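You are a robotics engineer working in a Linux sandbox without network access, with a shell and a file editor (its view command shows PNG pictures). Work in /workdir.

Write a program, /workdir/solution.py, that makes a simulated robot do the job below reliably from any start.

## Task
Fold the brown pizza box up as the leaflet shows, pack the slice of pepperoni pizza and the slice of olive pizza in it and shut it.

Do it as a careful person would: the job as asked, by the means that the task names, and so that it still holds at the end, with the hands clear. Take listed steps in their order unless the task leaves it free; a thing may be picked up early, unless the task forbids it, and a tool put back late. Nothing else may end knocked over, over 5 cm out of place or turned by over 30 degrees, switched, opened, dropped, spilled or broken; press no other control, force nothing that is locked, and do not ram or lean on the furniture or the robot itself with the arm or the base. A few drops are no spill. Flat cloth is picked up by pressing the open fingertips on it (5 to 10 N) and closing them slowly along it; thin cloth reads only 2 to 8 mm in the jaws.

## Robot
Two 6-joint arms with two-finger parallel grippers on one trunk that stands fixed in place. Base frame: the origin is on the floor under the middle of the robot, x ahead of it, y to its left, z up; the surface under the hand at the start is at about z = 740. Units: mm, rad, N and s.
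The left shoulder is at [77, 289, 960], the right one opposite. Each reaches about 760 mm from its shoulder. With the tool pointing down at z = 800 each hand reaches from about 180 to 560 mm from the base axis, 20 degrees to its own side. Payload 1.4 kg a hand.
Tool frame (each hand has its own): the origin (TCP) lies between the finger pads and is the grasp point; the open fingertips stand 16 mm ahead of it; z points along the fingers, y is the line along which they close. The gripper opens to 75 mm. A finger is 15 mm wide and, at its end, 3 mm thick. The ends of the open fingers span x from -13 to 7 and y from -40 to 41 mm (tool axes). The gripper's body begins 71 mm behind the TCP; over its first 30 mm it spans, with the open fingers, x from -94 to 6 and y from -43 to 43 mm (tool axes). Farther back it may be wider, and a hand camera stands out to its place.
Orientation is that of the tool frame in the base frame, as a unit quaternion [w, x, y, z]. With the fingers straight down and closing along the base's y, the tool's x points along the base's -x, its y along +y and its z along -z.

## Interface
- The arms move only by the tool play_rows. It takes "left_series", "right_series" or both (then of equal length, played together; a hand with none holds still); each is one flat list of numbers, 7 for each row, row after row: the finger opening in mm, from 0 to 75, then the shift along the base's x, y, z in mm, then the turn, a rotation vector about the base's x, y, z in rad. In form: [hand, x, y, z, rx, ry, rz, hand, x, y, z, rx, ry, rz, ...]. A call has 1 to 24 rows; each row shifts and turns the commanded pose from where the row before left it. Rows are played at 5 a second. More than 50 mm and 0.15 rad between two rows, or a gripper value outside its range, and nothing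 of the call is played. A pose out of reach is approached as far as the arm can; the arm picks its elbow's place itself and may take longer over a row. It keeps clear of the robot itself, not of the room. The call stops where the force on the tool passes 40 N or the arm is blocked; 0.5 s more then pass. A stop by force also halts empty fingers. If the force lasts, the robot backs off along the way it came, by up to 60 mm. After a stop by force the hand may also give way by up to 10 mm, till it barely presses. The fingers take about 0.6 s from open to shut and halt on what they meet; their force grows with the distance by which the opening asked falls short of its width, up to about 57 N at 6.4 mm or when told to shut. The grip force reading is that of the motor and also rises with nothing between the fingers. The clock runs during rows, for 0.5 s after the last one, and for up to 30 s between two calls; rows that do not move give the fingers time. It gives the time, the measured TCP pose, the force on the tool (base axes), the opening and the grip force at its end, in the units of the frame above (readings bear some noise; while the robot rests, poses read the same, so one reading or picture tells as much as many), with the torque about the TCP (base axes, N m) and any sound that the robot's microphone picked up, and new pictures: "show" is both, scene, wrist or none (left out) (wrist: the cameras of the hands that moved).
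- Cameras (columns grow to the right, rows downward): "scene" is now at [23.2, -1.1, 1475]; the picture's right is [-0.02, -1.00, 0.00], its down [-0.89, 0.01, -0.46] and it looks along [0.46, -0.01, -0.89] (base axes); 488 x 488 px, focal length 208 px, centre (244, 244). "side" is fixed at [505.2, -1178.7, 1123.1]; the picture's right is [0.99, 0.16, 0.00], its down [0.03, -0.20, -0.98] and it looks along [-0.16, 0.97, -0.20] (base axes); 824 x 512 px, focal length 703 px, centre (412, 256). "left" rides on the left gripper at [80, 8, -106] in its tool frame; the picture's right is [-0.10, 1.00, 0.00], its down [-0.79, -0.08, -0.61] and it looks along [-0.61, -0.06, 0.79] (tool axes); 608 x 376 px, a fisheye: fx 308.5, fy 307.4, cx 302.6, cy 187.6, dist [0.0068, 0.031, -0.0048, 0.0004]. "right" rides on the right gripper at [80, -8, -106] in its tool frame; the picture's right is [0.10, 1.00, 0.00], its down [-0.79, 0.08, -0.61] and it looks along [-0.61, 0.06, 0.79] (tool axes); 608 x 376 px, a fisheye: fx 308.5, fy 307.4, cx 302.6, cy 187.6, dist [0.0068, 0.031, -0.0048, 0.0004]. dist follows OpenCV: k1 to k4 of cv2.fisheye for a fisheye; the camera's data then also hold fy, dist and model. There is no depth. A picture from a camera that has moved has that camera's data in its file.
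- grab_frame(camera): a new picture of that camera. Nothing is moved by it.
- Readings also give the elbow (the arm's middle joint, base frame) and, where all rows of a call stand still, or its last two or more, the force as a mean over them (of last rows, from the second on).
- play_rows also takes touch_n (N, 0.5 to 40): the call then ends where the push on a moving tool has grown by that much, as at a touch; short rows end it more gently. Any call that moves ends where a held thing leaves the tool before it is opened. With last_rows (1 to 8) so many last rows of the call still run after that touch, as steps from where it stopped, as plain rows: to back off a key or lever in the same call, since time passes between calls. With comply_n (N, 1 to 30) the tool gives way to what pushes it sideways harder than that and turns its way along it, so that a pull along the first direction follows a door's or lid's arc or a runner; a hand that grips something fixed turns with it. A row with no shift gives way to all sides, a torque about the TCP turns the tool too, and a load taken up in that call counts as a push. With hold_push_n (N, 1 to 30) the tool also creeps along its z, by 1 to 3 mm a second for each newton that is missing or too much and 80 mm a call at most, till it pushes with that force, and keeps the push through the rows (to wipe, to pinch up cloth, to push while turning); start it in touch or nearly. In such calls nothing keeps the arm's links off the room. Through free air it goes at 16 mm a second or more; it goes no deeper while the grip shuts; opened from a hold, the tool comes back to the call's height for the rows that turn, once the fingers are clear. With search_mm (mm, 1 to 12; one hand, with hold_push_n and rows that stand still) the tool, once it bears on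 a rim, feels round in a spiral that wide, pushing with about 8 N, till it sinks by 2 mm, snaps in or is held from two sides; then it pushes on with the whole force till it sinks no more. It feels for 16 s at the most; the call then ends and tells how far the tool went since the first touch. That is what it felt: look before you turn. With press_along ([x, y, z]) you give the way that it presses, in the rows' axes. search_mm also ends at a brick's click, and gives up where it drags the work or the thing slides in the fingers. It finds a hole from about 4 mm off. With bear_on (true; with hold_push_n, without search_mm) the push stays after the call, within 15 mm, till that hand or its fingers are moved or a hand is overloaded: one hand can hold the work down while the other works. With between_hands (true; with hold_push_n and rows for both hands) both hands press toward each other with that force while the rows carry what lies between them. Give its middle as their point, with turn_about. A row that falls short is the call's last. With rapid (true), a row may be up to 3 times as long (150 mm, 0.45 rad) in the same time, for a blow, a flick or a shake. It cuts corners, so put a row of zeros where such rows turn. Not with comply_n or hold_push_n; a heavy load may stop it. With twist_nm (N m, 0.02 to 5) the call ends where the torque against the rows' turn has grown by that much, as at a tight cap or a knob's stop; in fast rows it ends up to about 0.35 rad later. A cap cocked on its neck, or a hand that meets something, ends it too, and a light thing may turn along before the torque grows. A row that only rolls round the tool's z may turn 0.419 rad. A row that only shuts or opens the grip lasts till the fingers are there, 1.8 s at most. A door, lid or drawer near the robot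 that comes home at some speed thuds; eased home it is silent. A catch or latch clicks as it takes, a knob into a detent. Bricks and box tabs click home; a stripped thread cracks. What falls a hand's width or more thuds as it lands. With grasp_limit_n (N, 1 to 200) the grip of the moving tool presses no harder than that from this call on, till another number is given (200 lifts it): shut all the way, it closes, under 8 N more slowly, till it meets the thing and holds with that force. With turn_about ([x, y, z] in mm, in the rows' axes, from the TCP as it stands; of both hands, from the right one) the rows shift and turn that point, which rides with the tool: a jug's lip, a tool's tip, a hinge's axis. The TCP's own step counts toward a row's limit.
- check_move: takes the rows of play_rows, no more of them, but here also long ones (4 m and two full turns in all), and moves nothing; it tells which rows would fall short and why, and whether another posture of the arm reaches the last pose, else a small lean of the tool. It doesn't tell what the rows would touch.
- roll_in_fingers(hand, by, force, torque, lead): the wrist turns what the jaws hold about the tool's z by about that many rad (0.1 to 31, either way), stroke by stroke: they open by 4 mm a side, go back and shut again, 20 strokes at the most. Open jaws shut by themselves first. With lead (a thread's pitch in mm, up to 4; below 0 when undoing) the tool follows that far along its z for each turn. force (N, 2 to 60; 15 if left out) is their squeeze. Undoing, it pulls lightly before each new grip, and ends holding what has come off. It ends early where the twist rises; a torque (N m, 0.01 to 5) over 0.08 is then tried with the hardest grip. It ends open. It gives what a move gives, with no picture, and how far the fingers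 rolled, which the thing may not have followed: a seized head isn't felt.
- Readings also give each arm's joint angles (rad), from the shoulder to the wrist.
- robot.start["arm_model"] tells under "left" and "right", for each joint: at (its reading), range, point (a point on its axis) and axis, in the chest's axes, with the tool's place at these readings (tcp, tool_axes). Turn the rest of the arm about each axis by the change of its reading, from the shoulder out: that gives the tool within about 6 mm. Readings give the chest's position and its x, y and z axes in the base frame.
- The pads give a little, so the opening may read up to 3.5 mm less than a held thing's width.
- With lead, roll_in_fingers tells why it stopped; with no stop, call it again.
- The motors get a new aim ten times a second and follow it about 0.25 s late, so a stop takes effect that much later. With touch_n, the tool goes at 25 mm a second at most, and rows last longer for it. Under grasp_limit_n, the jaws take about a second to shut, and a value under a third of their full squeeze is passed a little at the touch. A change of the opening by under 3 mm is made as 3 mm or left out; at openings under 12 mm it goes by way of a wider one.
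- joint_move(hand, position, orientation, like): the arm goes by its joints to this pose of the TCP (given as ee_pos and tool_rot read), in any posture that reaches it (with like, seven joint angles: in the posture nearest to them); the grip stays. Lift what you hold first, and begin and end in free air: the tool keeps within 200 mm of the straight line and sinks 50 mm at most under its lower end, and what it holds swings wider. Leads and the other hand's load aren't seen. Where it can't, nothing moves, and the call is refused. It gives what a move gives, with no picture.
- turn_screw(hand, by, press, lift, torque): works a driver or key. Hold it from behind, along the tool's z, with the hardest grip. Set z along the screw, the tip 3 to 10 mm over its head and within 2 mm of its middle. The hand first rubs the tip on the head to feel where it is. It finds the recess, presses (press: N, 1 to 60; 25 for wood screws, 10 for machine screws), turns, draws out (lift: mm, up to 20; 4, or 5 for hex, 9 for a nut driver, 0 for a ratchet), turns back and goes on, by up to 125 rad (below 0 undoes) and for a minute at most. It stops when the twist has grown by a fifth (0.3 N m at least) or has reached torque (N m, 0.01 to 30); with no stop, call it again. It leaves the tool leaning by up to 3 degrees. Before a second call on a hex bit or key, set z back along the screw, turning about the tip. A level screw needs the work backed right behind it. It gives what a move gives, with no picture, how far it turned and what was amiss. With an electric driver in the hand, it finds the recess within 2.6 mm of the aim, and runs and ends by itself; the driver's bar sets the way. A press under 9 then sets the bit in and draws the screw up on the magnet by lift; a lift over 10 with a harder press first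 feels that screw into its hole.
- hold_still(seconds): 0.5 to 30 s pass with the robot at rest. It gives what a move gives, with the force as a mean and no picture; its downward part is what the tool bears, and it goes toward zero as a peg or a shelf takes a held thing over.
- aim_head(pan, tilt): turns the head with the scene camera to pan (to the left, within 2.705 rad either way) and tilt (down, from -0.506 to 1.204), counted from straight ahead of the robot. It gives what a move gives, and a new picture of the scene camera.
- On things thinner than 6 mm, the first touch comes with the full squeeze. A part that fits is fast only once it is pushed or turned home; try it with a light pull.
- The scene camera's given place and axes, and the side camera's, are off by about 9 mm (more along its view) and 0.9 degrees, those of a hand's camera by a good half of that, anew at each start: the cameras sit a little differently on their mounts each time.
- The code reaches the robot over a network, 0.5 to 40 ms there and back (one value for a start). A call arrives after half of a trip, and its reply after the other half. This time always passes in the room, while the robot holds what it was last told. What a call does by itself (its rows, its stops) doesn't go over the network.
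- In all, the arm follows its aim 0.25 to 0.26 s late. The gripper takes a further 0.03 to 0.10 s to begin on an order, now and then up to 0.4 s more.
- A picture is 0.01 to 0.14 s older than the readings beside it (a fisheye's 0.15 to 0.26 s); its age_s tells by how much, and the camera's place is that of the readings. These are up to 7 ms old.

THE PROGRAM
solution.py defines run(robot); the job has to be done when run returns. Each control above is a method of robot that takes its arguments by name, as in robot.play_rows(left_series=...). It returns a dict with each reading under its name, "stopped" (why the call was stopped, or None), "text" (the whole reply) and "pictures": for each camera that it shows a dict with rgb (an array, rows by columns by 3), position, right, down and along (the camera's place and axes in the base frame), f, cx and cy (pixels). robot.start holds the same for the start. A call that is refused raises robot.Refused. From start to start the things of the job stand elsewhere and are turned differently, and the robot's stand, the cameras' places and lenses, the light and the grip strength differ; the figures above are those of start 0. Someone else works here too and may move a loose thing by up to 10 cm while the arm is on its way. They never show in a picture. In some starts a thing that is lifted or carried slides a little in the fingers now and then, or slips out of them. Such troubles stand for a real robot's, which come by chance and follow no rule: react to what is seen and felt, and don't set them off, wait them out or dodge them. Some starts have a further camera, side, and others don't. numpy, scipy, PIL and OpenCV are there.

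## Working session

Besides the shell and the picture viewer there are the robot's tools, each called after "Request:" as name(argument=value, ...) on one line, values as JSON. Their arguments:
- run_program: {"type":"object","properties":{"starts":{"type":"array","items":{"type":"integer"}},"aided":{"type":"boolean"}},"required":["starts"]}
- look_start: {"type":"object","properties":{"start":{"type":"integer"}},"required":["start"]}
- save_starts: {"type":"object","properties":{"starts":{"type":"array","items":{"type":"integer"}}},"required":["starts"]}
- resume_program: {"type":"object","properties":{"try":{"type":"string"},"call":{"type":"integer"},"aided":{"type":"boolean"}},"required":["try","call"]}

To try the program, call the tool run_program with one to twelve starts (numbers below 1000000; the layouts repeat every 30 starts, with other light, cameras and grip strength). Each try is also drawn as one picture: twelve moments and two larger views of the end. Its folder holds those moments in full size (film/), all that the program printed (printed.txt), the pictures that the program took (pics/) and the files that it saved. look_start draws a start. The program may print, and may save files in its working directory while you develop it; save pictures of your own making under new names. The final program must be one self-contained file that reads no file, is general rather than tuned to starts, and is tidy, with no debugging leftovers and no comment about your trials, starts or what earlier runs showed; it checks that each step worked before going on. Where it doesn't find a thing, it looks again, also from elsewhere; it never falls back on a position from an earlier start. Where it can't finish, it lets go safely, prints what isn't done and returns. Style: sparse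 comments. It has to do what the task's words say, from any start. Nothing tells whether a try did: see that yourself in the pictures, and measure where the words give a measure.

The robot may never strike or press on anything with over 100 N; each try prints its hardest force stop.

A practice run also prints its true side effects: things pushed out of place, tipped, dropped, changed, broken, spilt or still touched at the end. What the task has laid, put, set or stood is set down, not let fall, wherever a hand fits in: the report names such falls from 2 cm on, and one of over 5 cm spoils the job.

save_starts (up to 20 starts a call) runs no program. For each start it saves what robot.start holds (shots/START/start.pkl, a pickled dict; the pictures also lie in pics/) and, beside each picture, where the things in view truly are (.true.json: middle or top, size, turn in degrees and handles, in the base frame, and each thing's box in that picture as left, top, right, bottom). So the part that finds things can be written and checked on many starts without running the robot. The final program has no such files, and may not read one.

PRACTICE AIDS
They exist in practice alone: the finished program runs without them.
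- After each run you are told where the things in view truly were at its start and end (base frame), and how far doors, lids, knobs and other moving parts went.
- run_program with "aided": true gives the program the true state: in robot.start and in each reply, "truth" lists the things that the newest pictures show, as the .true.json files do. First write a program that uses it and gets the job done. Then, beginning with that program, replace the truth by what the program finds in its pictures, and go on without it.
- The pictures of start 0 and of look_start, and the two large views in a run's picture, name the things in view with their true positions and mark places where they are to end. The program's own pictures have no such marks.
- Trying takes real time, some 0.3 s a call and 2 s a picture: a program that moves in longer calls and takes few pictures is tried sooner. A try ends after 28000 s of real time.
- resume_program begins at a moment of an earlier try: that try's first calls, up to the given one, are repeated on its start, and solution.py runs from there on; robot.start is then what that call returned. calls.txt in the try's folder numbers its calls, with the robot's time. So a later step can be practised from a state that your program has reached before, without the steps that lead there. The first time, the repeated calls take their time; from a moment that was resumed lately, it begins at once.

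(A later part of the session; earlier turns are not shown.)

View /tmp/m.png

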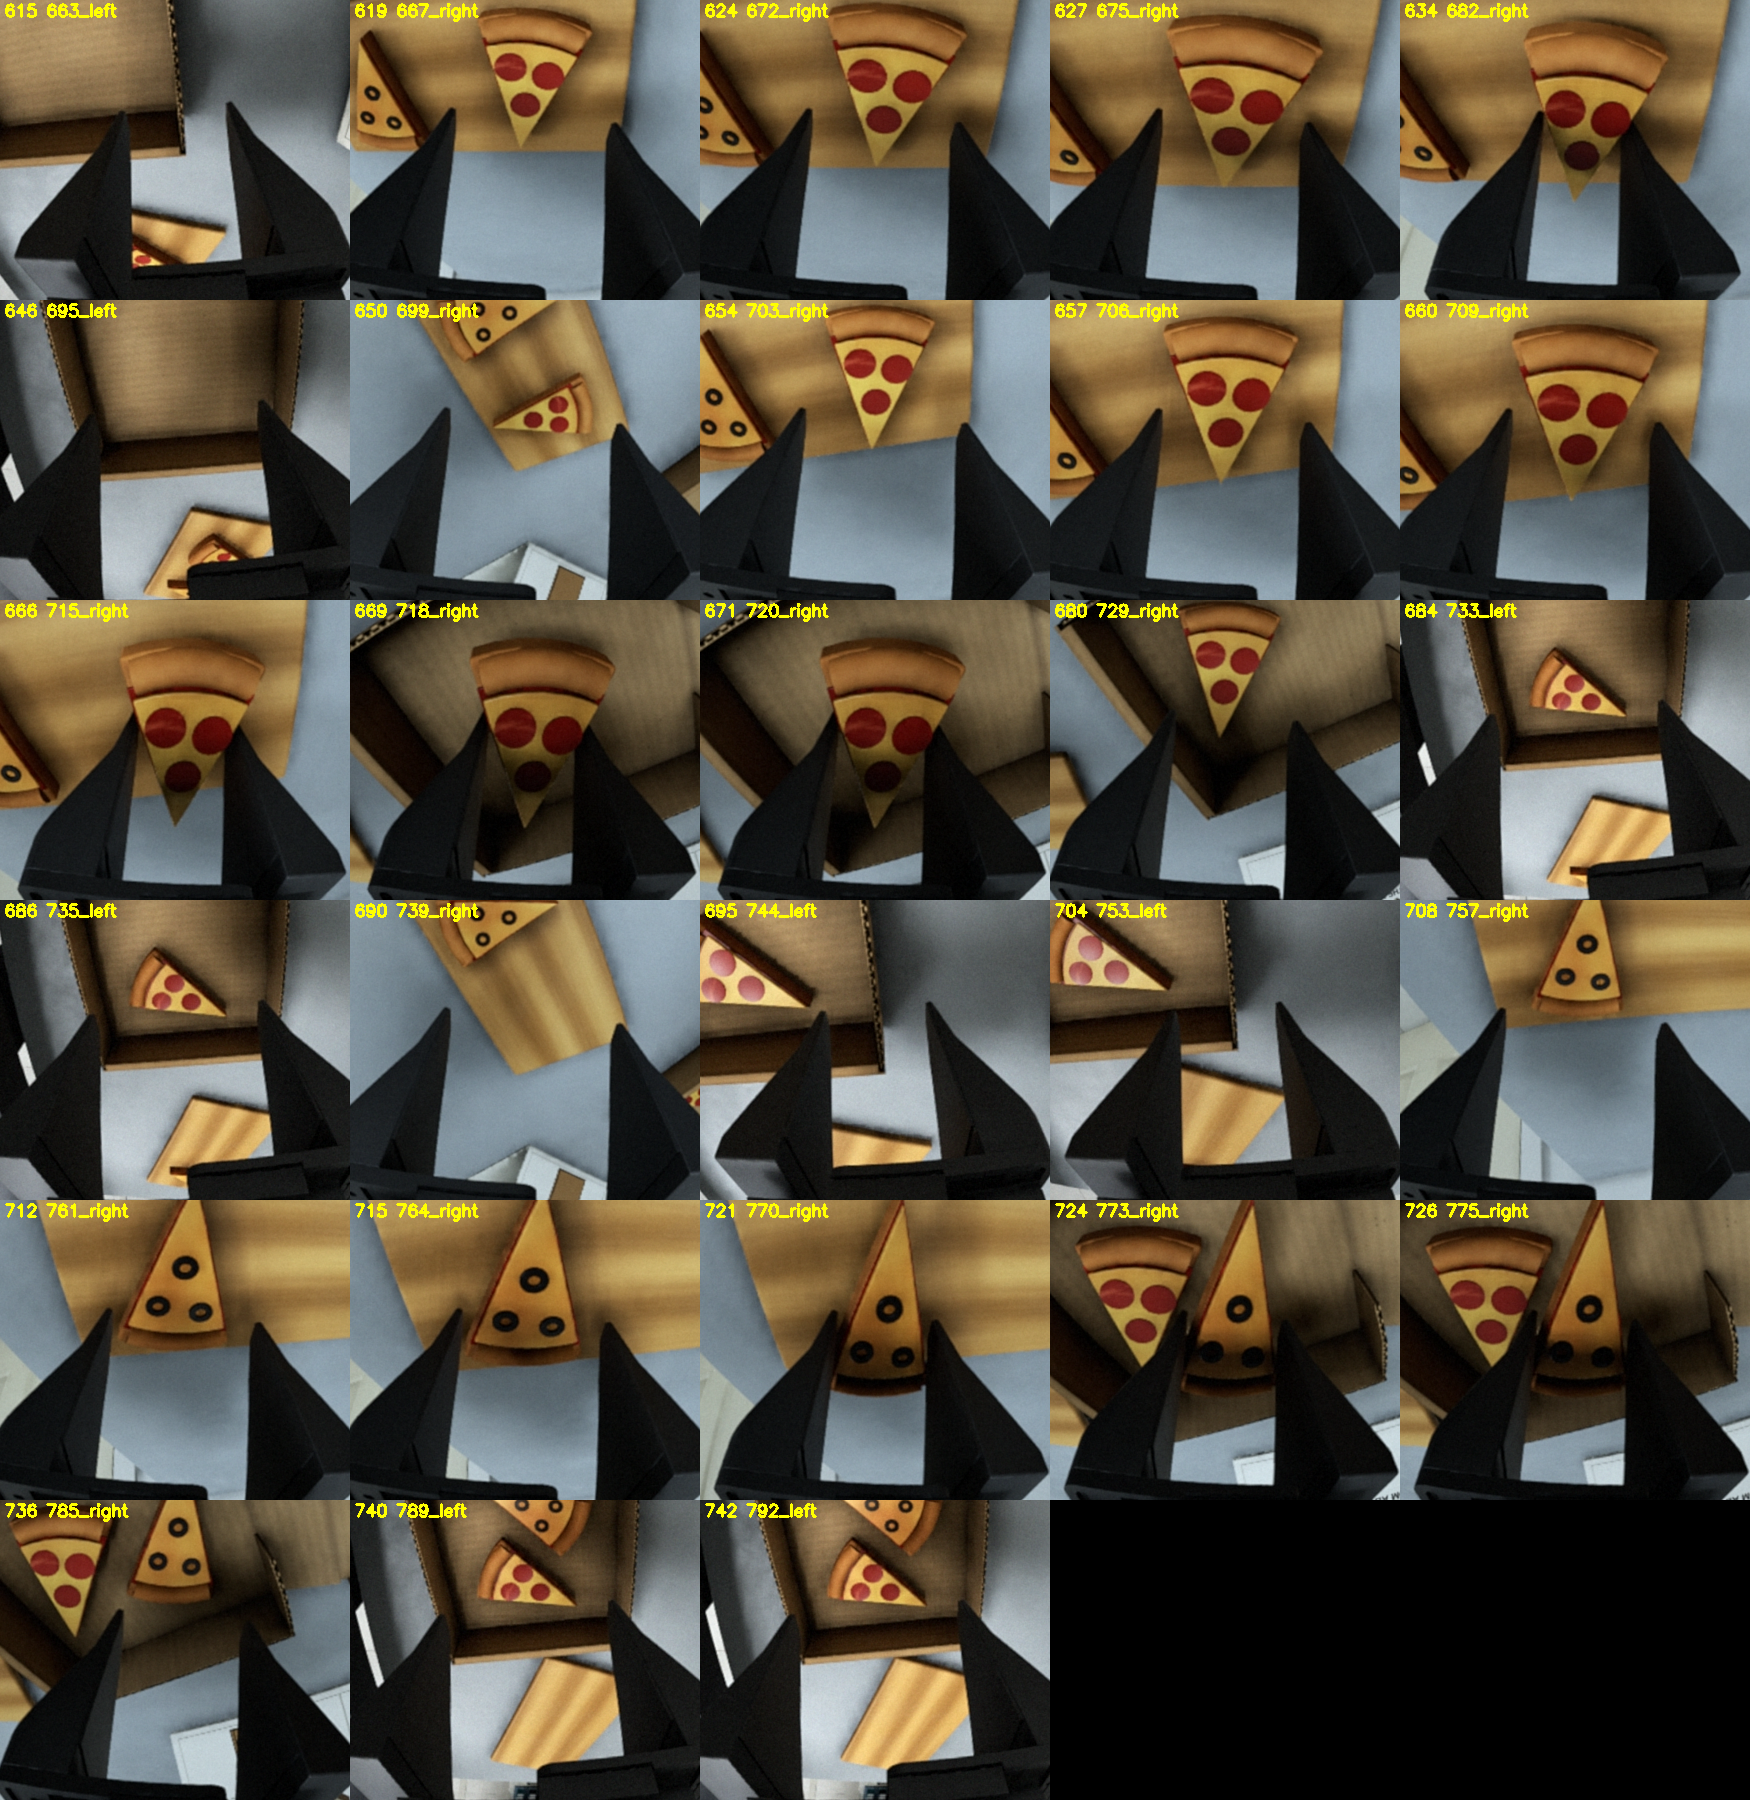

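```bash
cd /workdir && grep -h "^T " runs/125_*/log.txt | cut -c3-110 | awk '{print}' | sort -k2,2n | head -90; cat exp/n7.py; cat runs/128_*/log.txt | grep -v "^    " | tail -20 | cut -c1-220
```

```text
o 0.0 0.0 0.0 1.7:45.2/1.5 2.4:41.6/4.9 y13 end 41.6/5.3 t0
o 0.0 8.0 0.0 1.7:36.1/5.9 2.4:36.1/6.3 y7 end 36.1/6.2 t0
o 0.0 8.0 0.0 1.7:36.8/6.2 2.4:37.0/6.2 y9 end 37.0/6.2 t0
o 0.0 8.0 0.0 1.7:37.1/5.9 2.4:37.5/6.6 y10 end 36.8/2.5 t3
o 0.0 8.0 0.0 1.7:37.9/3.8 2.4:37.9/3.5 y7 end 37.9/4.0 t1
o 0.0 8.0 0.0 1.7:38.1/4.9 2.4:38.1/4.8 y6 end 36.8/1.5 t4
o 0.0 8.0 0.0 1.7:38.2/6.0 2.4:38.2/5.8 y11 end 38.2/6.8 t1
o 0.0 8.0 0.0 1.7:38.4/3.8 2.4:38.4/3.3 y7 end 38.4/3.7 t1
o 0.0 8.0 0.0 1.7:38.4/3.8 2.4:38.4/3.4 y8 end 38.4/3.7 t1
o 0.0 8.0 0.0 1.7:38.5/5.5 2.4:38.5/5.7 y10 end 38.5/5.9 t0
o 0.0 8.0 0.0 1.7:38.7/5.1 2.4:38.7/4.6 y9 end 38.7/4.9 t1
o 0.0 8.0 0.0 1.7:39.8/3.7 2.4:39.8/3.8 y11 end 39.8/3.9 t0
o 0.0 8.0 0.0 1.7:40.8/1.5 2.4:37.1/4.8 y7 end 36.9/5.0 t0
o 0.0 8.0 0.0 1.7:40.9/5.2 2.4:40.9/5.9 y11 end 40.9/6.1 t0
o 0.0 8.0 0.0 1.7:41.7/3.0 2.4:41.7/3.2 y11 end 41.7/3.0 t0
o 0.0 8.0 0.0 1.7:41.9/1.9 2.4:41.9/1.9 3.1:38.1/7.0 y8 end 38.1/6.3 t1
o 0.0 8.0 0.0 1.7:42.1/1.8 2.4:42.1/1.6 3.1:38.2/6.0 y7 end 38.2/6.0 t1
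o 0.0 8.0 0.0 1.7:42.2/0.7 2.4:38.4/5.6 y7 end 38.4/4.9 t0
o 0.0 8.0 0.0 1.7:42.2/3.3 2.4:42.2/3.1 y9 end 42.2/3.3 t1
o 0.0 8.0 0.0 1.7:42.2/3.8 2.4:42.2/3.5 y10 end 42.2/3.4 t1
o 0.0 8.0 0.0 1.7:42.3/0.7 2.4:38.2/4.8 y8 end 38.2/4.3 t1
o 0.0 8.0 0.0 1.7:42.4/1.8 2.4:39.0/4.8 y10 end 39.0/4.8 t0
o 0.0 8.0 0.0 1.7:42.4/1.9 2.4:42.4/1.7 3.1:38.2/6.3 y6 end 38.2/6.6 t1
o 0.0 8.0 0.0 1.7:42.6/1.4 2.4:37.4/6.0 y8 end 37.4/6.5 t1
o 0.0 8.0 0.0 1.7:42.6/1.9 2.4:42.6/1.7 3.1:42.6/1.9 3.8:38.9/5.6 y6 end 38.9/6.5 t0
o 0.0 8.0 0.0 1.7:42.9/2.1 2.4:42.9/1.7 3.1:39.0/6.0 y8 end 39.0/6.1 t2
o 0.0 8.0 0.0 1.7:43.4/1.3 2.4:36.4/7.4 y7 end 36.4/6.7 t1
o 0.0 8.0 0.0 1.7:43.8/1.2 2.4:39.7/5.1 y10 end 39.7/5.4 t2
o 0.0 8.0 0.0 1.7:46.4/1.6 2.4:39.3/3.4 y8 end 39.3/3.1 t1
o 0.0 8.0 0.0 FAIL the slice has moved
olive out of reach
p 0.0 -16.0 0.0 1.7:46.1/1.5 2.4:41.8/6.3 y15 end 41.8/6.4 t4
p 0.0 8.0 0.0 1.7:38.5/3.7 2.4:38.5/4.2 y9 end 38.5/3.7 t1
p 0.0 8.0 0.0 1.7:38.7/3.2 2.4:38.7/3.5 y9 end 38.7/3.7 t0
p 0.0 8.0 0.0 1.7:39.9/2.6 2.4:39.9/3.1 y8 end 39.9/2.7 t0
p 0.0 8.0 0.0 1.7:39.9/3.3 2.4:39.9/3.8 y10 end 39.9/4.0 t1
p 0.0 8.0 0.0 1.7:41.7/1.6 2.4:41.7/1.9 3.1:41.7/2.1 3.8:37.8/5.8 y8 end 37.8/6.2 t2
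p 0.0 8.0 0.0 1.7:41.8/2.8 2.4:41.8/2.4 3.1:41.8/2.6 3.8:41.8/2.3 y10 end 41.8/2.5 t1
p 0.0 8.0 0.0 1.7:42.2/1.0 2.4:38.1/5.1 y11 end 38.1/5.0 t1
p 0.0 8.0 0.0 1.7:42.2/1.3 2.4:38.1/5.0 y10 end 38.1/4.4 t1
p 0.0 8.0 0.0 1.7:42.2/1.4 2.4:38.4/4.8 y8 end 38.4/5.2 t1
p 0.0 8.0 0.0 1.7:42.2/1.6 2.4:42.2/1.3 3.1:37.2/7.1 y5 end 37.2/6.8 t1
p 0.0 8.0 0.0 1.7:42.6/1.6 2.4:38.2/3.6 y8 end 38.2/3.2 t0
p 0.0 8.0 0.0 1.7:43.3/0.7 2.4:39.1/5.1 y10 end 39.1/5.1 t1
pepperoni out of reach
o 180.0 8.0 0.0 1.7:44.1/4.9 2.4:44.1/4.8 y6 end 44.1/4.8 t0
o 180.0 8.0 0.0 1.7:46.5/4.7 2.4:46.5/4.4 y10 end 46.5/4.5 t0
o 180.0 8.0 0.0 1.7:46.7/4.0 2.4:46.5/2.8 y8 end 46.5/3.2 t0
o 180.0 8.0 0.0 1.7:46.9/3.4 2.4:46.9/3.7 y9 end 46.9/3.3 t1
o 180.0 8.0 0.0 1.7:47.1/2.9 2.4:47.1/3.0 y7 end 47.1/3.2 t0
o 180.0 8.0 0.0 1.7:48.3/1.3 2.4:44.1/4.4 y6 end 44.1/4.2 t0
o 180.0 8.0 0.0 1.7:48.3/2.1 2.4:44.1/5.1 y7 end 44.1/5.5 t1
o 180.0 8.0 0.0 1.7:48.6/1.1 2.4:44.1/4.5 y5 end 44.1/4.6 t1
o 180.0 8.0 0.0 1.7:48.6/2.0 2.4:48.3/1.5 3.1:44.1/5.2 y10 end 44.1/4.7 t1
o 180.0 8.0 0.0 1.7:48.8/1.3 2.4:44.6/4.1 y9 end 44.6/4.0 t0
o 180.0 8.0 0.0 1.7:49.0/1.0 2.4:44.8/5.2 y8 end 44.8/4.9 t0
o 180.0 8.0 0.0 1.7:49.9/3.0 2.4:44.7/3.5 y10 end 44.7/3.0 t0
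p 180.0 16.0 4.0 1.7:49.0/1.3 2.4:43.6/6.2 FAIL the slice hangs loose 2.4:43.6/6.2
p 180.0 16.0 4.0 1.7:51.1/1.2 2.4:46.4/1.9 3.1:46.4/2.7 3.8:0.0/0.0 FAIL the fingers missed the
p 180.0 24.0 4.0 1.7:46.8/4.2 2.4:46.8/3.8 y9 end 46.8/4.0 t1
p 180.0 24.0 4.0 1.7:51.1/1.6 2.4:47.2/4.8 y9 end 47.2/5.1 t2
p 180.0 24.0 8.0 1.7:49.0/2.7 2.4:49.0/2.2 3.1:49.0/2.3 3.8:49.0/2.7 FAIL stopped in row 5 (righ 2.4:0.0/0.8
p 180.0 8.0 0.0 1.7:44.2/4.4 2.4:44.2/4.2 y5 end 44.2/4.0 t2
p 180.0 8.0 0.0 1.7:44.2/6.4 2.4:44.2/6.4 y8 end 44.2/6.0 t0
p 180.0 8.0 0.0 1.7:46.4/3.7 2.4:46.4/4.0 y10 end 46.4/4.1 t1
p 180.0 8.0 0.0 1.7:46.8/3.4 2.4:46.8/3.2 y8 end 46.8/3.6 t0
p 180.0 8.0 0.0 1.7:46.8/4.0 2.4:46.8/3.6 y9 end 46.8/3.5 t1
p 180.0 8.0 0.0 1.7:47.2/1.8 2.4:47.2/1.7 3.1:42.4/6.8 y8 end 42.4/6.4 t2
p 180.0 8.0 0.0 1.7:47.3/4.3 2.4:47.3/4.6 y11 end 47.3/4.2 t1
p 180.0 8.0 0.0 1.7:47.9/2.9 2.4:47.9/2.7 3.1:47.9/2.4 3.8:47.9/2.8 y8 end 47.9/2.2 t0
p 180.0 8.0 0.0 1.7:48.0/0.8 2.4:45.9/2.6 3.1:45.9/2.4 3.8:45.9/2.8 y5 end 45.9/2.5 t2
p 180.0 8.0 0.0 1.7:48.0/1.6 2.4:48.0/1.3 3.1:44.2/3.4 FAIL the slice hangs loose 2.4:44.2/2.6
p 180.0 8.0 0.0 1.7:48.2/1.2 2.4:44.1/4.6 y7 end 44.1/3.9 t0
p 180.0 8.0 0.0 1.7:48.2/2.7 2.4:48.2/2.5 3.1:48.2/2.6 3.8:48.2/2.6 y10 end 48.2/2.2 t1
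p 180.0 8.0 0.0 1.7:48.3/0.6 2.4:44.5/3.7 y4 end 44.5/3.3 t1
p 180.0 8.0 0.0 1.7:48.5/1.5 2.4:48.5/1.6 3.1:44.6/4.0 y11 end 44.6/4.2 t1
p 180.0 8.0 0.0 1.7:48.5/2.2 2.4:48.5/1.5 3.1:44.6/4.1 y12 end 44.6/3.6 t1
p 180.0 8.0 0.0 1.7:48.6/2.0 2.4:44.2/3.7 y10 end 44.2/3.8 t1
p 180.0 8.0 0.0 1.7:48.6/2.1 2.4:44.5/3.7 y8 end 44.5/4.7 t2
p 180.0 8.0 0.0 1.7:48.7/1.5 2.4:44.9/3.7 y6 end 44.9/4.7 t0
p 180.0 8.0 0.0 1.7:49.3/1.5 2.4:43.7/6.5 y10 end 43.7/6.7 t4
p 180.0 8.0 0.0 1.7:50.2/1.4 2.4:44.9/6.6 FAIL the slice hangs loose 2.4:45.2/6.3
p 180.0 8.0 0.0 1.7:50.3/2.5 2.4:50.3/1.9 3.1:50.3/2.5 3.8:46.1/5.4 FAIL the slice hangs loose 2.4:46.1/5.5
p 180.0 8.0 0.0 1.7:51.4/2.0 2.4:46.9/4.7 FAIL the slice hangs loose 2.4:46.9/4.4
p 180.0 8.0 0.0 1.7:51.5/1.7 2.4:47.1/4.8 FAIL the slice hangs loose 2.4:47.1/4.3
p 180.0 8.0 0.0 1.7:51.6/1.4 2.4:47.3/3.6 FAIL the slice hangs loose 2.4:47.3/3.8
def run(robot):
    def go(opening, rows, limit, dz=0.3):
        return robot.play_rows(right_series=[v for i in range(rows) for v in (opening,0,0,dz*(-1)**i,0,0,0)], grasp_limit_n=limit)
    with open('log.txt','w') as f:
        for limit in (1,1.3,1.7,2.4,3.1,3.8):
            o=[]
            for rows in (2,4,6,8,12):
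                r0=go(75,4,200,0);r=go(0,rows,limit)
                o.append(f"{r['clock']-r0['clock']:.1f}s:{r0['right_width']-r['right_width']:.1f}")
            print(limit,*o,file=f)
        for limit in (1,1.7,2.4):
            r0=go(75,4,200,0);o=[]
            for i in range(8):
                r=go(0,1,limit,0.3*(-1)**i);o.append(f"{r['clock']-r0['clock']:.1f}s:{r['right_width']:.1f}")
            print('short',limit,*o,file=f)
1 5.5s:75.0 6.1s:74.7 6.1s:74.7 6.5s:75.0 7.5s:75.0
1.3 5.3s:74.7 5.9s:75.0 6.3s:75.0 6.5s:75.0 7.5s:74.5
1.7 5.4s:75.0 6.1s:75.0 6.3s:75.0 6.7s:74.5 7.4s:75.0
2.4 5.5s:74.5 5.8s:74.7 6.1s:75.0 6.6s:75.0 7.3s:74.7
3.1 5.4s:75.0 5.9s:74.7 6.1s:74.5 6.5s:74.5 7.4s:74.7
3.8 5.5s:75.0 5.7s:74.5 6.3s:75.0 6.5s:74.5 7.3s:74.7
short 1 5.1s:0.0 5.9s:0.0 6.6s:0.0 7.3s:0.0 8.0s:0.0 8.8s:0.0 9.5s:0.0 10.2s:0.0
short 1.7 5.1s:0.0 5.9s:0.0 6.6s:0.0 7.3s:0.0 8.1s:0.0 8.8s:0.0 9.5s:0.0 10.2s:0.0
short 2.4 5.2s:0.0 5.9s:0.0 6.6s:0.0 7.4s:0.0 8.1s:0.0 8.8s:0.0 9.5s:0.0 10.2s:0.0
```

```bash
cd /workdir && for f in runs/126_*/log.txt runs/134_*/log.txt; do echo -n "${f:5:12} "; grep " nip:" $f | sed -E 's/^ +([0-9]+) .* w([0-9.]+) g([0-9.]+) F.*/\1 \2 \3/' | awk '{if($1!=p+1) printf "| "; printf "%s/%s ",$2,$3;p=$1}'; echo; done; sed -n 76,95p src/d_rig.py; grep -n "class Server" -A62 src/e_moves.py
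```

```text
126_start276 | 42.2/1.5 42.2/1.4 36.1/7.2 | 46.6/4.0 46.6/3.9 
126_start277 | 42.2/1.3 38.6/4.7 | 45.6/3.7 45.6/3.3 
126_start278 | 39.3/5.5 39.5/6.3 | 47.7/2.4 47.7/2.6 47.7/2.2 47.7/2.1 | 0.0/28.3 | 48.1/1.4 44.1/4.8 
126_start279 | 41.3/2.9 41.3/3.2 | 54.3/1.1 45.5/3.8 
126_start280 | 45.8/3.4 45.8/2.9 | 45.8/3.6 | 41.4/4.0 41.4/4.4 | 47.5/2.8 47.5/2.3 47.5/2.4 35.6/0.1 | 0.0/0.0 | 40.9/4.3 40.9/4.5 
126_start281 | 40.0/3.6 40.0/3.8 | 48.3/1.6 42.1/5.6 | 42.1/5.0 | 48.5/1.6 44.4/3.1 | 44.4/3.1 | 46.7/3.8 46.7/3.5 
126_start282 | 42.7/3.4 42.6/2.5 42.6/3.2 | 42.9/2.0 37.4/7.5 | 37.6/6.4 | 40.6/4.6 40.6/5.2 | 0.0/0.0 | 40.8/5.3 40.8/5.3 
126_start283 | 43.4/1.3 39.4/4.2 | 43.8/3.9 43.8/3.8 
126_start284 | 54.7/1.1 42.1/1.8 38.6/6.0 | 46.6/4.5 46.6/3.7 | 0.0/0.0 | 47.8/1.5 43.7/5.5 
126_start285 | 39.9/4.2 39.9/3.6 | 37.2/6.3 37.2/5.8 
126_start286 | 48.5/1.2 44.2/4.2 | 38.4/4.0 38.4/3.6 
126_start287 | 41.2/1.8 41.2/1.2 35.2/8.2 | 35.4/6.4 | 43.5/1.2 39.6/5.0 | 47.6/2.8 47.6/2.7 47.6/3.1 
134_start308 | 42.6/2.0 42.6/1.4 39.3/4.1 | 43.2/5.0 43.2/5.6 
134_start630 | 44.6/2.7 38.6/6.0 | 45.4/3.9 45.4/4.2 
134_start632 | 45.2/4.3 45.2/4.4 | 0.0/0.1 | 51.0/1.6 43.5/8.0 | 42.4/1.4 37.4/6.4 
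134_start638 | 41.5/4.8 41.5/4.7 | 49.3/1.2 44.2/6.1 
            clear = (self.room(arm, ways) >= allowed).all(1)
            if clear.any():
                best = via[np.where(clear, norm(stray, axis=1), np.inf).argmin()]
                for a, b in ((start, best), (best, goal)):
                    count = int(np.abs(b - a).max() / 0.1) + 1
                    for t in np.arange(1, count + 1) / count:
                        arm.add(a + (b - a) * t)
                return
        raise Failed(f"there is no clear way for the {arm.side} arm")

    def play(self, **options):
        while any(arm.rows for arm in self.arms.values()):
            moving = {arm: list(arm.rows) for arm in self.arms.values() if arm.rows}
            count = min(24, max(len(rows) for rows in moving.values()))
            series = {arm.side + "_series": arm.series(count) for arm in moving}
            try:
                reply = self.read(self.robot.play_rows(**series, **options))
            except self.robot.Refused as refusal:
                reply = {"stopped": str(refusal)}
            short = "".join(f"{key} {reply[key]}" for key in reply if "out of reach" in key)
351:class Server:
352-    """Takes a slice by its cut sides, next to its centre of weight, and lays it in the box."""
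353-
354-    OVER_WALLS, OVER_SLICES = 69, 46
355-
356-    def __init__(self, flip, pitch, lean, lie=None, berth=None, cost=0):
357-        self.grip, self.lie, self.berth = (flip, pitch, lean), lie, berth
358-        self.r = attitude(flip - 90, (lean, 0), pitch)
359-        low = 3 + 5 * abs(np.sin(rad(pitch))) + 18 * abs(np.sin(rad(lean)))
360-        self.p = vec(0, 5 + pitch / 6 if flip else 11 - pitch / 6, low - CARD / 2)
361-        self.cost = cost or pitch ** 2 / 100 + max(0, 8 - pitch) / 6 + lean ** 2 / 14 + flip / 120
362-
363-    @classmethod
364-    def ways(cls, lie):
365-        return [cls(*way, lie) for way in grid((0, 180), range(-16, 41, 8), range(-12, 13, 4))]
366-
367-    def pose(self, floor, opening, place=(0, 0, 0), tilt=LEVEL):
368-        """In the frame in which the slice has that place."""
369-        spin = turn(Z, place[2]) @ tilt
370-        return Pose(vec(*place[:2], floor) + spin @ self.p, spin @ self.r, opening)
371-
372-    def over(self, lie, height, opening):
373-        return self.pose(lie.floor + height, opening, tilt=lie.shape)
374-
375-    def hover(self, lie):
376-        pose = self.over(lie, 12, 70)
377-        return pose.off(-55 * pose.r[:, 2])
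378-
379-    def entry(self):
380-        """A place nearer to the middle of the box, well clear of its walls."""
381-        return self.berth * vec(0.5, 0.5, 1)
382-
383-    def slip(self, by):
384-        self.p, self.r = (self.p - by * vec(1, 1, 0)) @ turn(Z, by[2]), turn(Z, -by[2]) @ self.r
385-
386-    def keys(self):
387-        if self.lie:
388-            return [self.hover(self.lie), self.over(self.lie, 0, 70), self.pose(75, 70)]
389-        return [self.pose(CARD, 56, self.berth), self.pose(85, 56, self.berth),
390-                self.pose(self.OVER_SLICES, 56, self.entry())]
391-
392-
393-class Raker:
394-    """The parted fingertips draw a far slice nearer, along -x."""
395-
396-    def __init__(self, start, end, lean, cost):
397-        self.start, self.end, self.r, self.cost = start, end, attitude(0, lean), cost
398-
399-    @classmethod
400-    def ways(cls, edge, pull):
401-        return [cls(edge + gap, edge + 7 - pull, size * turn(Z, rad(angle))[:2, 0], size / 4 - gap)
402-                for gap, size, angle in grid((22, 26, 30), range(9, 52, 3), range(150, 211, 15))]
403-
404-    def pose(self, x, height=0):
405-        return Pose(vec(x, 0, BOARD[2] + 2 + np.abs(self.r[2, :2]) @ vec(6, 12) + height),
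406-                    self.r, 24)
407-
408-    def keys(self):
409-        return [self.pose(x, height) for x in (self.start, self.end) for height in (0, 52)]
410-
411-
412-class Dragger:
413-    """The open fingertips press on the flat blank and slide it."""
```

```bash
cd /workdir && cmp solution.py old/final4.py && echo same && wc -l solution.py && ls runs | tail -15
```

```text
same
2895 solution.py
134_start630
134_start632
134_start638
135_start312
135_start313
135_start314
135_start315
135_start316
135_start317
135_start318
135_start319
135_start320
135_start321
135_start322
135_start323
```

View /workdir/runs/135_start322/film.png

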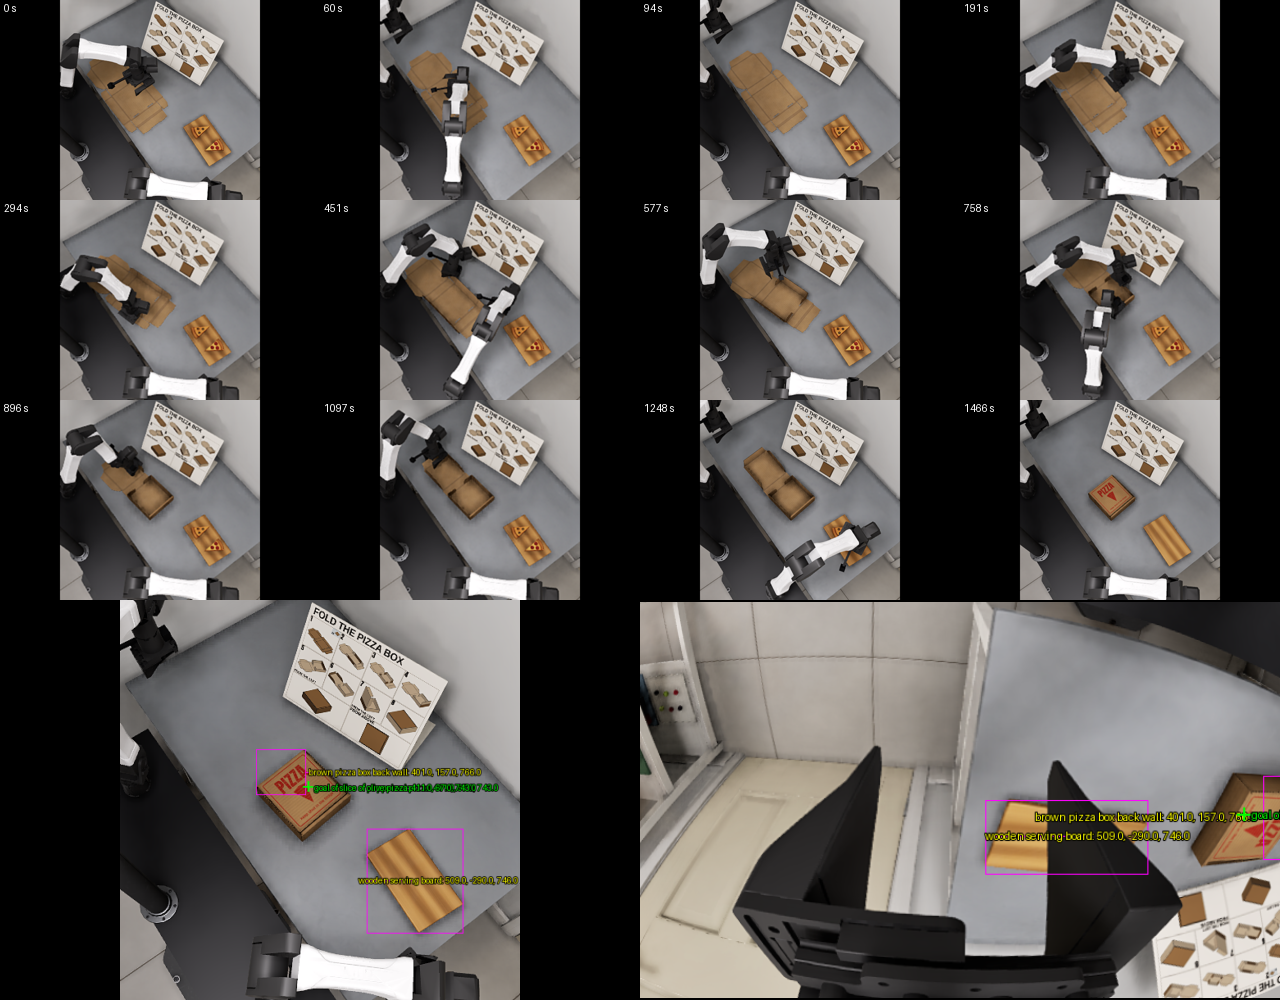

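```bash
cd /workdir && grep -n "def nip" -A32 src/d_rig.py && grep -n "def take" -A95 src/g_job.py | head -220 && cat exp/n6.py && cat dev/mk.sh
```

```text
173:    def nip(self, arm, force=2.4):
174-        """Shut the fingers on something soft, in one unbroken call."""
175-        arm.grip(0, 16)
176-        self.play(grasp_limit_n=force)
177-
178-    def move(self, arm, pose, place=None, **pace):
179-        pose = pose.at(self.box.place if place is None else place)
180-        arm.line(pose.p, pose.r, pose.opening, pose.push, **pace)
181-
182-    def travel(self, arm, goal, **options):
183-        self.route(arm, goal)
184-        self.play(**options)
185-        if arm.aside.any():
186-            arm.aside = np.zeros(3)
187-            arm.wait(1)
188-            self.play()
189-
190-    def visit(self, arm, pose, place=None):
191-        pose = pose.at(self.box.place if place is None else place)
192-        goal, room = arm.solve(pose.p, pose.r)
193-        if room < -0.25:
194-            raise Failed(f"a pose is out of the {arm.side} arm's reach")
195-        arm.push, arm.opening = np.zeros(6), pose.opening
196-        self.play()
197-        self.travel(arm, goal, grasp_limit_n=200)
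198-
199-    def park(self, arm):
200-        if np.abs(arm.q_plan - PARKED).max() > 0.02:
201-            arm.push = np.zeros(6)
202-            self.travel(arm, PARKED)
203-
204-    def picture(self, camera):
205-        """A new picture, in which the robot's own parts are marked."""
703:    def take(self, arm, way, kind, lie):
704-        gape = 57 if lie.floor == CARD and not way.grip[0] else 65
705-        for height in (32, 18):
706-            self.move(arm, way.over(lie, height, gape), lie.place, step=10)
707-            self.settle(arm, 2)
708-            lie = self.sight(arm, kind, self.lies(lie.place))
709-        self.move(arm, way.over(lie, 15, gape), lie.place)
710-        self.move(arm, way.over(lie, 0, gape), lie.place, step=4)
711-        self.settle(arm, 2.5)
712-        if arm.lag()[2] < 0:
713-            arm.shift((arm.lag()[2] - 1) * Z, rows=3)
714-        self.laid.discard(kind)
715-        self.nip(arm, 1.7)
716-        # Fingertips that drag on the board stop short of the slice.
717-        self.move(arm, way.over(lie, 4, 0), lie.place, rows=3)
718-        for force in (2.4, 3.1, 3.8):
719-            self.nip(arm, force)
720-            if arm.squeeze > 2.7:
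721-                break
722-        if arm.width < 20:
723-            raise Failed("the fingers missed the slice")
724-        arm.load = way, lie
725-        self.move(arm, way.over(lie, 20, 0), lie.place, step=4)
726-        self.check_hold(arm, way, kind, 5.5 + self.planner.caution / 2)
727-
728-    def ferry(self, arm, way, end):
729-        """Carry a slice level and no higher than the walls ask for, so that it can't fall far."""
730-        start, high = self.held(arm, way).place, way.pose(way.OVER_WALLS, 0)
731-        for place in (start, *self.planner.passage(arm, high, start, end)):
732-            self.move(arm, high, place, step=14 if place is start else 40)
733-        self.play()
734-        self.move(arm, high, end, step=40)
735-        self.move(arm, way.pose(way.OVER_SLICES, 0), end, step=9)
736-
737-    def lay(self, arm, way, lie):
738-        arm.load = way, lie
739-        self.move(arm, way.over(lie, 16, 0), lie.place, step=8)
740-        self.settle(arm, 3)
741-        self.move(arm, way.over(lie, 1, 0), lie.place, step=3)
742-        self.play()
743-        arm.load = None
744-        arm.grip(arm.width + 12)
745-        self.play()
746-        self.move(arm, way.over(lie, 20, arm.opening), lie.place, step=7)
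747-        self.move(arm, way.pose(80, arm.opening), lie.place, step=15)
748-
749-    def rake(self, kind, lie):
750-        """Draw a slice over the board toward the arm; tells whether there was room for that."""
751-        place, arm = lie.place, self.hand_for(lie.place)
752-        middle = placed(place, vec(0, 12, 0)[None])[0]
753-        nearest = np.clip(within(self.board, arm.chain.foot), 42 - BOARD, BOARD - 42) * vec(1, 1, 0)
754-        away = middle - placed(self.board, nearest[None])[0]
755-        frame = vec(*middle[:2], np.arctan2(away[1], away[0]))
756-        rim = (placed(place, SLICE_RIM) - middle) @ turn(Z, frame[2])
757-        edge = rim[np.abs(rim[:, 1]) < 16, 0].max() - 2
758-        ways = Raker.ways(edge, min(norm(away), 110))
759-        marks = self.planner.rate(arm, ways, frame)[0]
760-        gain = away @ unit(middle - arm.chain.foot)
761-        if gain < 15 or marks.max() < -60 or lie.floor != BOARD[2]:
762-            return False
763-        way = ways[marks.argmax()]
764-        self.park(self.other(arm))
765-        self.visit(arm, way.pose(way.start, 52), frame)
766-        for height in (52, 18):
767-            self.move(arm, way.pose(way.start, height), frame, step=8)
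768-            if apart(self.spot_slices(arm, [kind], place, 100).get(kind, lie).place, place) > 30:
769-                break
770-        else:
771-            self.move(arm, way.pose(way.start), frame, step=4)
772-            self.settle(arm)
773-            self.move(arm, way.pose(way.end), frame, step=6)
774-            self.move(arm, way.pose(way.end + 8, 8), frame)
775-        arm.shift(50 * Z)
776-        self.play()
777-        return True
778-
779-    def shut(self):
780-        arm, tucker, way, tuck = self.prepare(Lowerer.ways(), Tucker.ways(),
781-                                              enough=-10, moving="back")
782-        ajar = self.box.angle("lid") > 70
783-        self.inspect(tucker, vec(0, 0, 40), *["back"] * (not ajar))
784-        pressed, self.outcomes = False, (SHUT, *OPEN)
785-        with self.trying():
786-            if ajar:
787-                self.visit(tucker, tuck.pressing(70))
788-                pressed = self.press_lid(tucker, tuck)
789-            else:
790-                self.lower_lid(arm, tucker, way, tuck)
791-                self.tuck_flap(arm, tucker, way, tuck)
792-                pressed = self.press_lid(tucker, tuck)
793-                self.move(arm, way.backing().off(20 * Y))
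794-                arm.shift(50 * Z)
795-            self.play()
796-        self.park(arm)
797-        down = self.outcome(tucker) is SHUT and self.box.angle("lid") > 85
798-        return pressed and down and self.covered(tucker)
def exp(job):
    job.achieve(4,job.survey)
    lies=job.find_slices();arm=job.right;job.park(job.left);trace=[]
    real=job.nip
    def nip(a,force=2.4):
        real(a,force);trace.append(f'{force}:{a.width:.1f}/{a.squeeze:.1f}')
    job.nip=nip
    for kind,lie in lies.items():
        for i in range(N):
            del trace[:]
            ways=Server.ways(lie);marks=job.planner.rate(arm,ways,lie.place)[0]
            if marks.max()<-14: print('T',kind,'out of reach');break
            way=Server(*ways[marks.argmax()].grip)
            try:
                job.visit(arm,way.hover(lie),lie.place)
                lie=job.spot_slices(arm,[kind],lie.place,100).get(kind)
                if lie is None: print('T',kind,'lost');break
                job.slices[kind]=lie
                job.take(arm,way,kind,lie);y0=way.p[1]
                job.move(arm,way.over(lie,30,0),lie.place,step=14)
                for d in (-40,80,-80,40): arm.shift(vec(0,d,0),step=40)
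                job.play();t=job.robot.T.get(f'slice of {kind} pizza',{});trace.append(f'y{y0:.0f} end {arm.width:.1f}/{arm.squeeze:.1f} t{t.get("tilt")}')
                job.lay(arm,way,lie);job.play()
            except Failed as e:
                trace.append('FAIL '+str(e)[:22]);job.let_go()
            print('T',kind[0],*way.grip,*trace)
    job.finish()
#!/bin/bash
# usage: mk.sh 'STRICT=1;RESCUE=1;LAST=99'
cd /workdir; { echo "import os;os.environ['OPENBLAS_NUM_THREADS']='1'"; for f in src/[a-y]_*.py dev/harness.py; do cat $f; echo; echo; done; echo "STRICT=1;RESCUE=1;LAST=99;FINE=0;FAILAT=[];DROP=[];$1"; } > solution.py; python3 -c "import solution"
```

```bash
cd /workdir && cat exp/n7.py; ls exp; grep -n "def let_go" -A40 src/*.py | head -120
```

```text
def run(robot):
    def go(opening, rows, limit, dz=0.3):
        return robot.play_rows(right_series=[v for i in range(rows) for v in (opening,0,0,dz*(-1)**i,0,0,0)], grasp_limit_n=limit)
    with open('log.txt','w') as f:
        for limit in (1,1.3,1.7,2.4,3.1,3.8):
            o=[]
            for rows in (2,4,6,8,12):
                r0=go(75,4,200,0);r=go(0,rows,limit)
                o.append(f"{r['clock']-r0['clock']:.1f}s:{r0['right_width']-r['right_width']:.1f}")
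            print(limit,*o,file=f)
        for limit in (1,1.7,2.4):
            r0=go(75,4,200,0);o=[]
            for i in range(8):
                r=go(0,1,limit,0.3*(-1)**i);o.append(f"{r['clock']-r0['clock']:.1f}s:{r['right_width']:.1f}")
            print('short',limit,*o,file=f)
e1.py
e10.py
e11.py
e12.py
e13.py
e14.py
e15.py
e16.py
e17.py
e18.py
e19.py
e2.py
e20.py
e21.py
e22.py
e23.py
e24.py
e25.py
e26.py
e27.py
e28.py
e29.py
e3.py
e30.py
e31.py
e32.py
e33.py
e34.py
e35.py
e36.py
e37.py
e38.py
e39.py
e4.py
e5.py
e6.py
e7.py
e8.py
e9.py
f1.py
f2.py
f3.py
f4.py
f5.py
f6.py
f7.py
n1.py
n2.py
n3.py
n4.py
n5.py
n6.py
n7.py
p1.py
qc.py
s1.py
w1.py
w2.py
w3.py
w4.py
src/g_job.py:860:    def let_go(self):
src/g_job.py-861-        """Put back what is held, and lift the fingers off the work."""
src/g_job.py-862-        for arm in self.arms.values():
src/g_job.py-863-            if arm.rows:
src/g_job.py-864-                arm.forget_plan()
src/g_job.py-865-        for arm in sorted(self.arms.values(), key=lambda arm: -arm.width):
src/g_job.py-866-            if arm.load:
src/g_job.py-867-                self.nip(arm)
src/g_job.py-868-            if arm.load and arm.width > 15:
src/g_job.py-869-                way, lie = arm.load
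src/g_job.py-870-                if apart(self.held(arm, way).place, lie.place) > 30:
src/g_job.py-871-                    self.ferry(arm, way, lie.place)
src/g_job.py-872-                    self.settle(arm, 3)
src/g_job.py-873-                self.lay(arm, way, lie)
src/g_job.py-874-            arm.load = None
src/g_job.py-875-            if self.room(arm, arm.q_plan) < -5:
src/g_job.py-876-                arm.retreat()
src/g_job.py-877-            self.play(grasp_limit_n=20)
src/g_job.py-878-
src/g_job.py-879-    def achieve(self, tries, step, *details):
src/g_job.py-880-        self.planner.caution, lost = 0, False
src/g_job.py-881-        for _ in range(tries):
src/g_job.py-882-            try:
src/g_job.py-883-                if lost:
src/g_job.py-884-                    self.let_go()
src/g_job.py-885-                    if step != self.survey:
src/g_job.py-886-                        self.find_again()
src/g_job.py-887-                lost = False
src/g_job.py-888-                if step(*details):
src/g_job.py-889-                    return True
src/g_job.py-890-            except TROUBLES as trouble:
src/g_job.py-891-                self.report(trouble)
src/g_job.py-892-                lost = True
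src/g_job.py-893-        return False
src/g_job.py-894-
src/g_job.py-895-    @contextmanager
src/g_job.py-896-    def trying(self):
src/g_job.py-897-        """After a move that fails, go on with the fingers clear of the work."""
src/g_job.py-898-        try:
src/g_job.py-899-            yield
src/g_job.py-900-        except TROUBLES as trouble:
```

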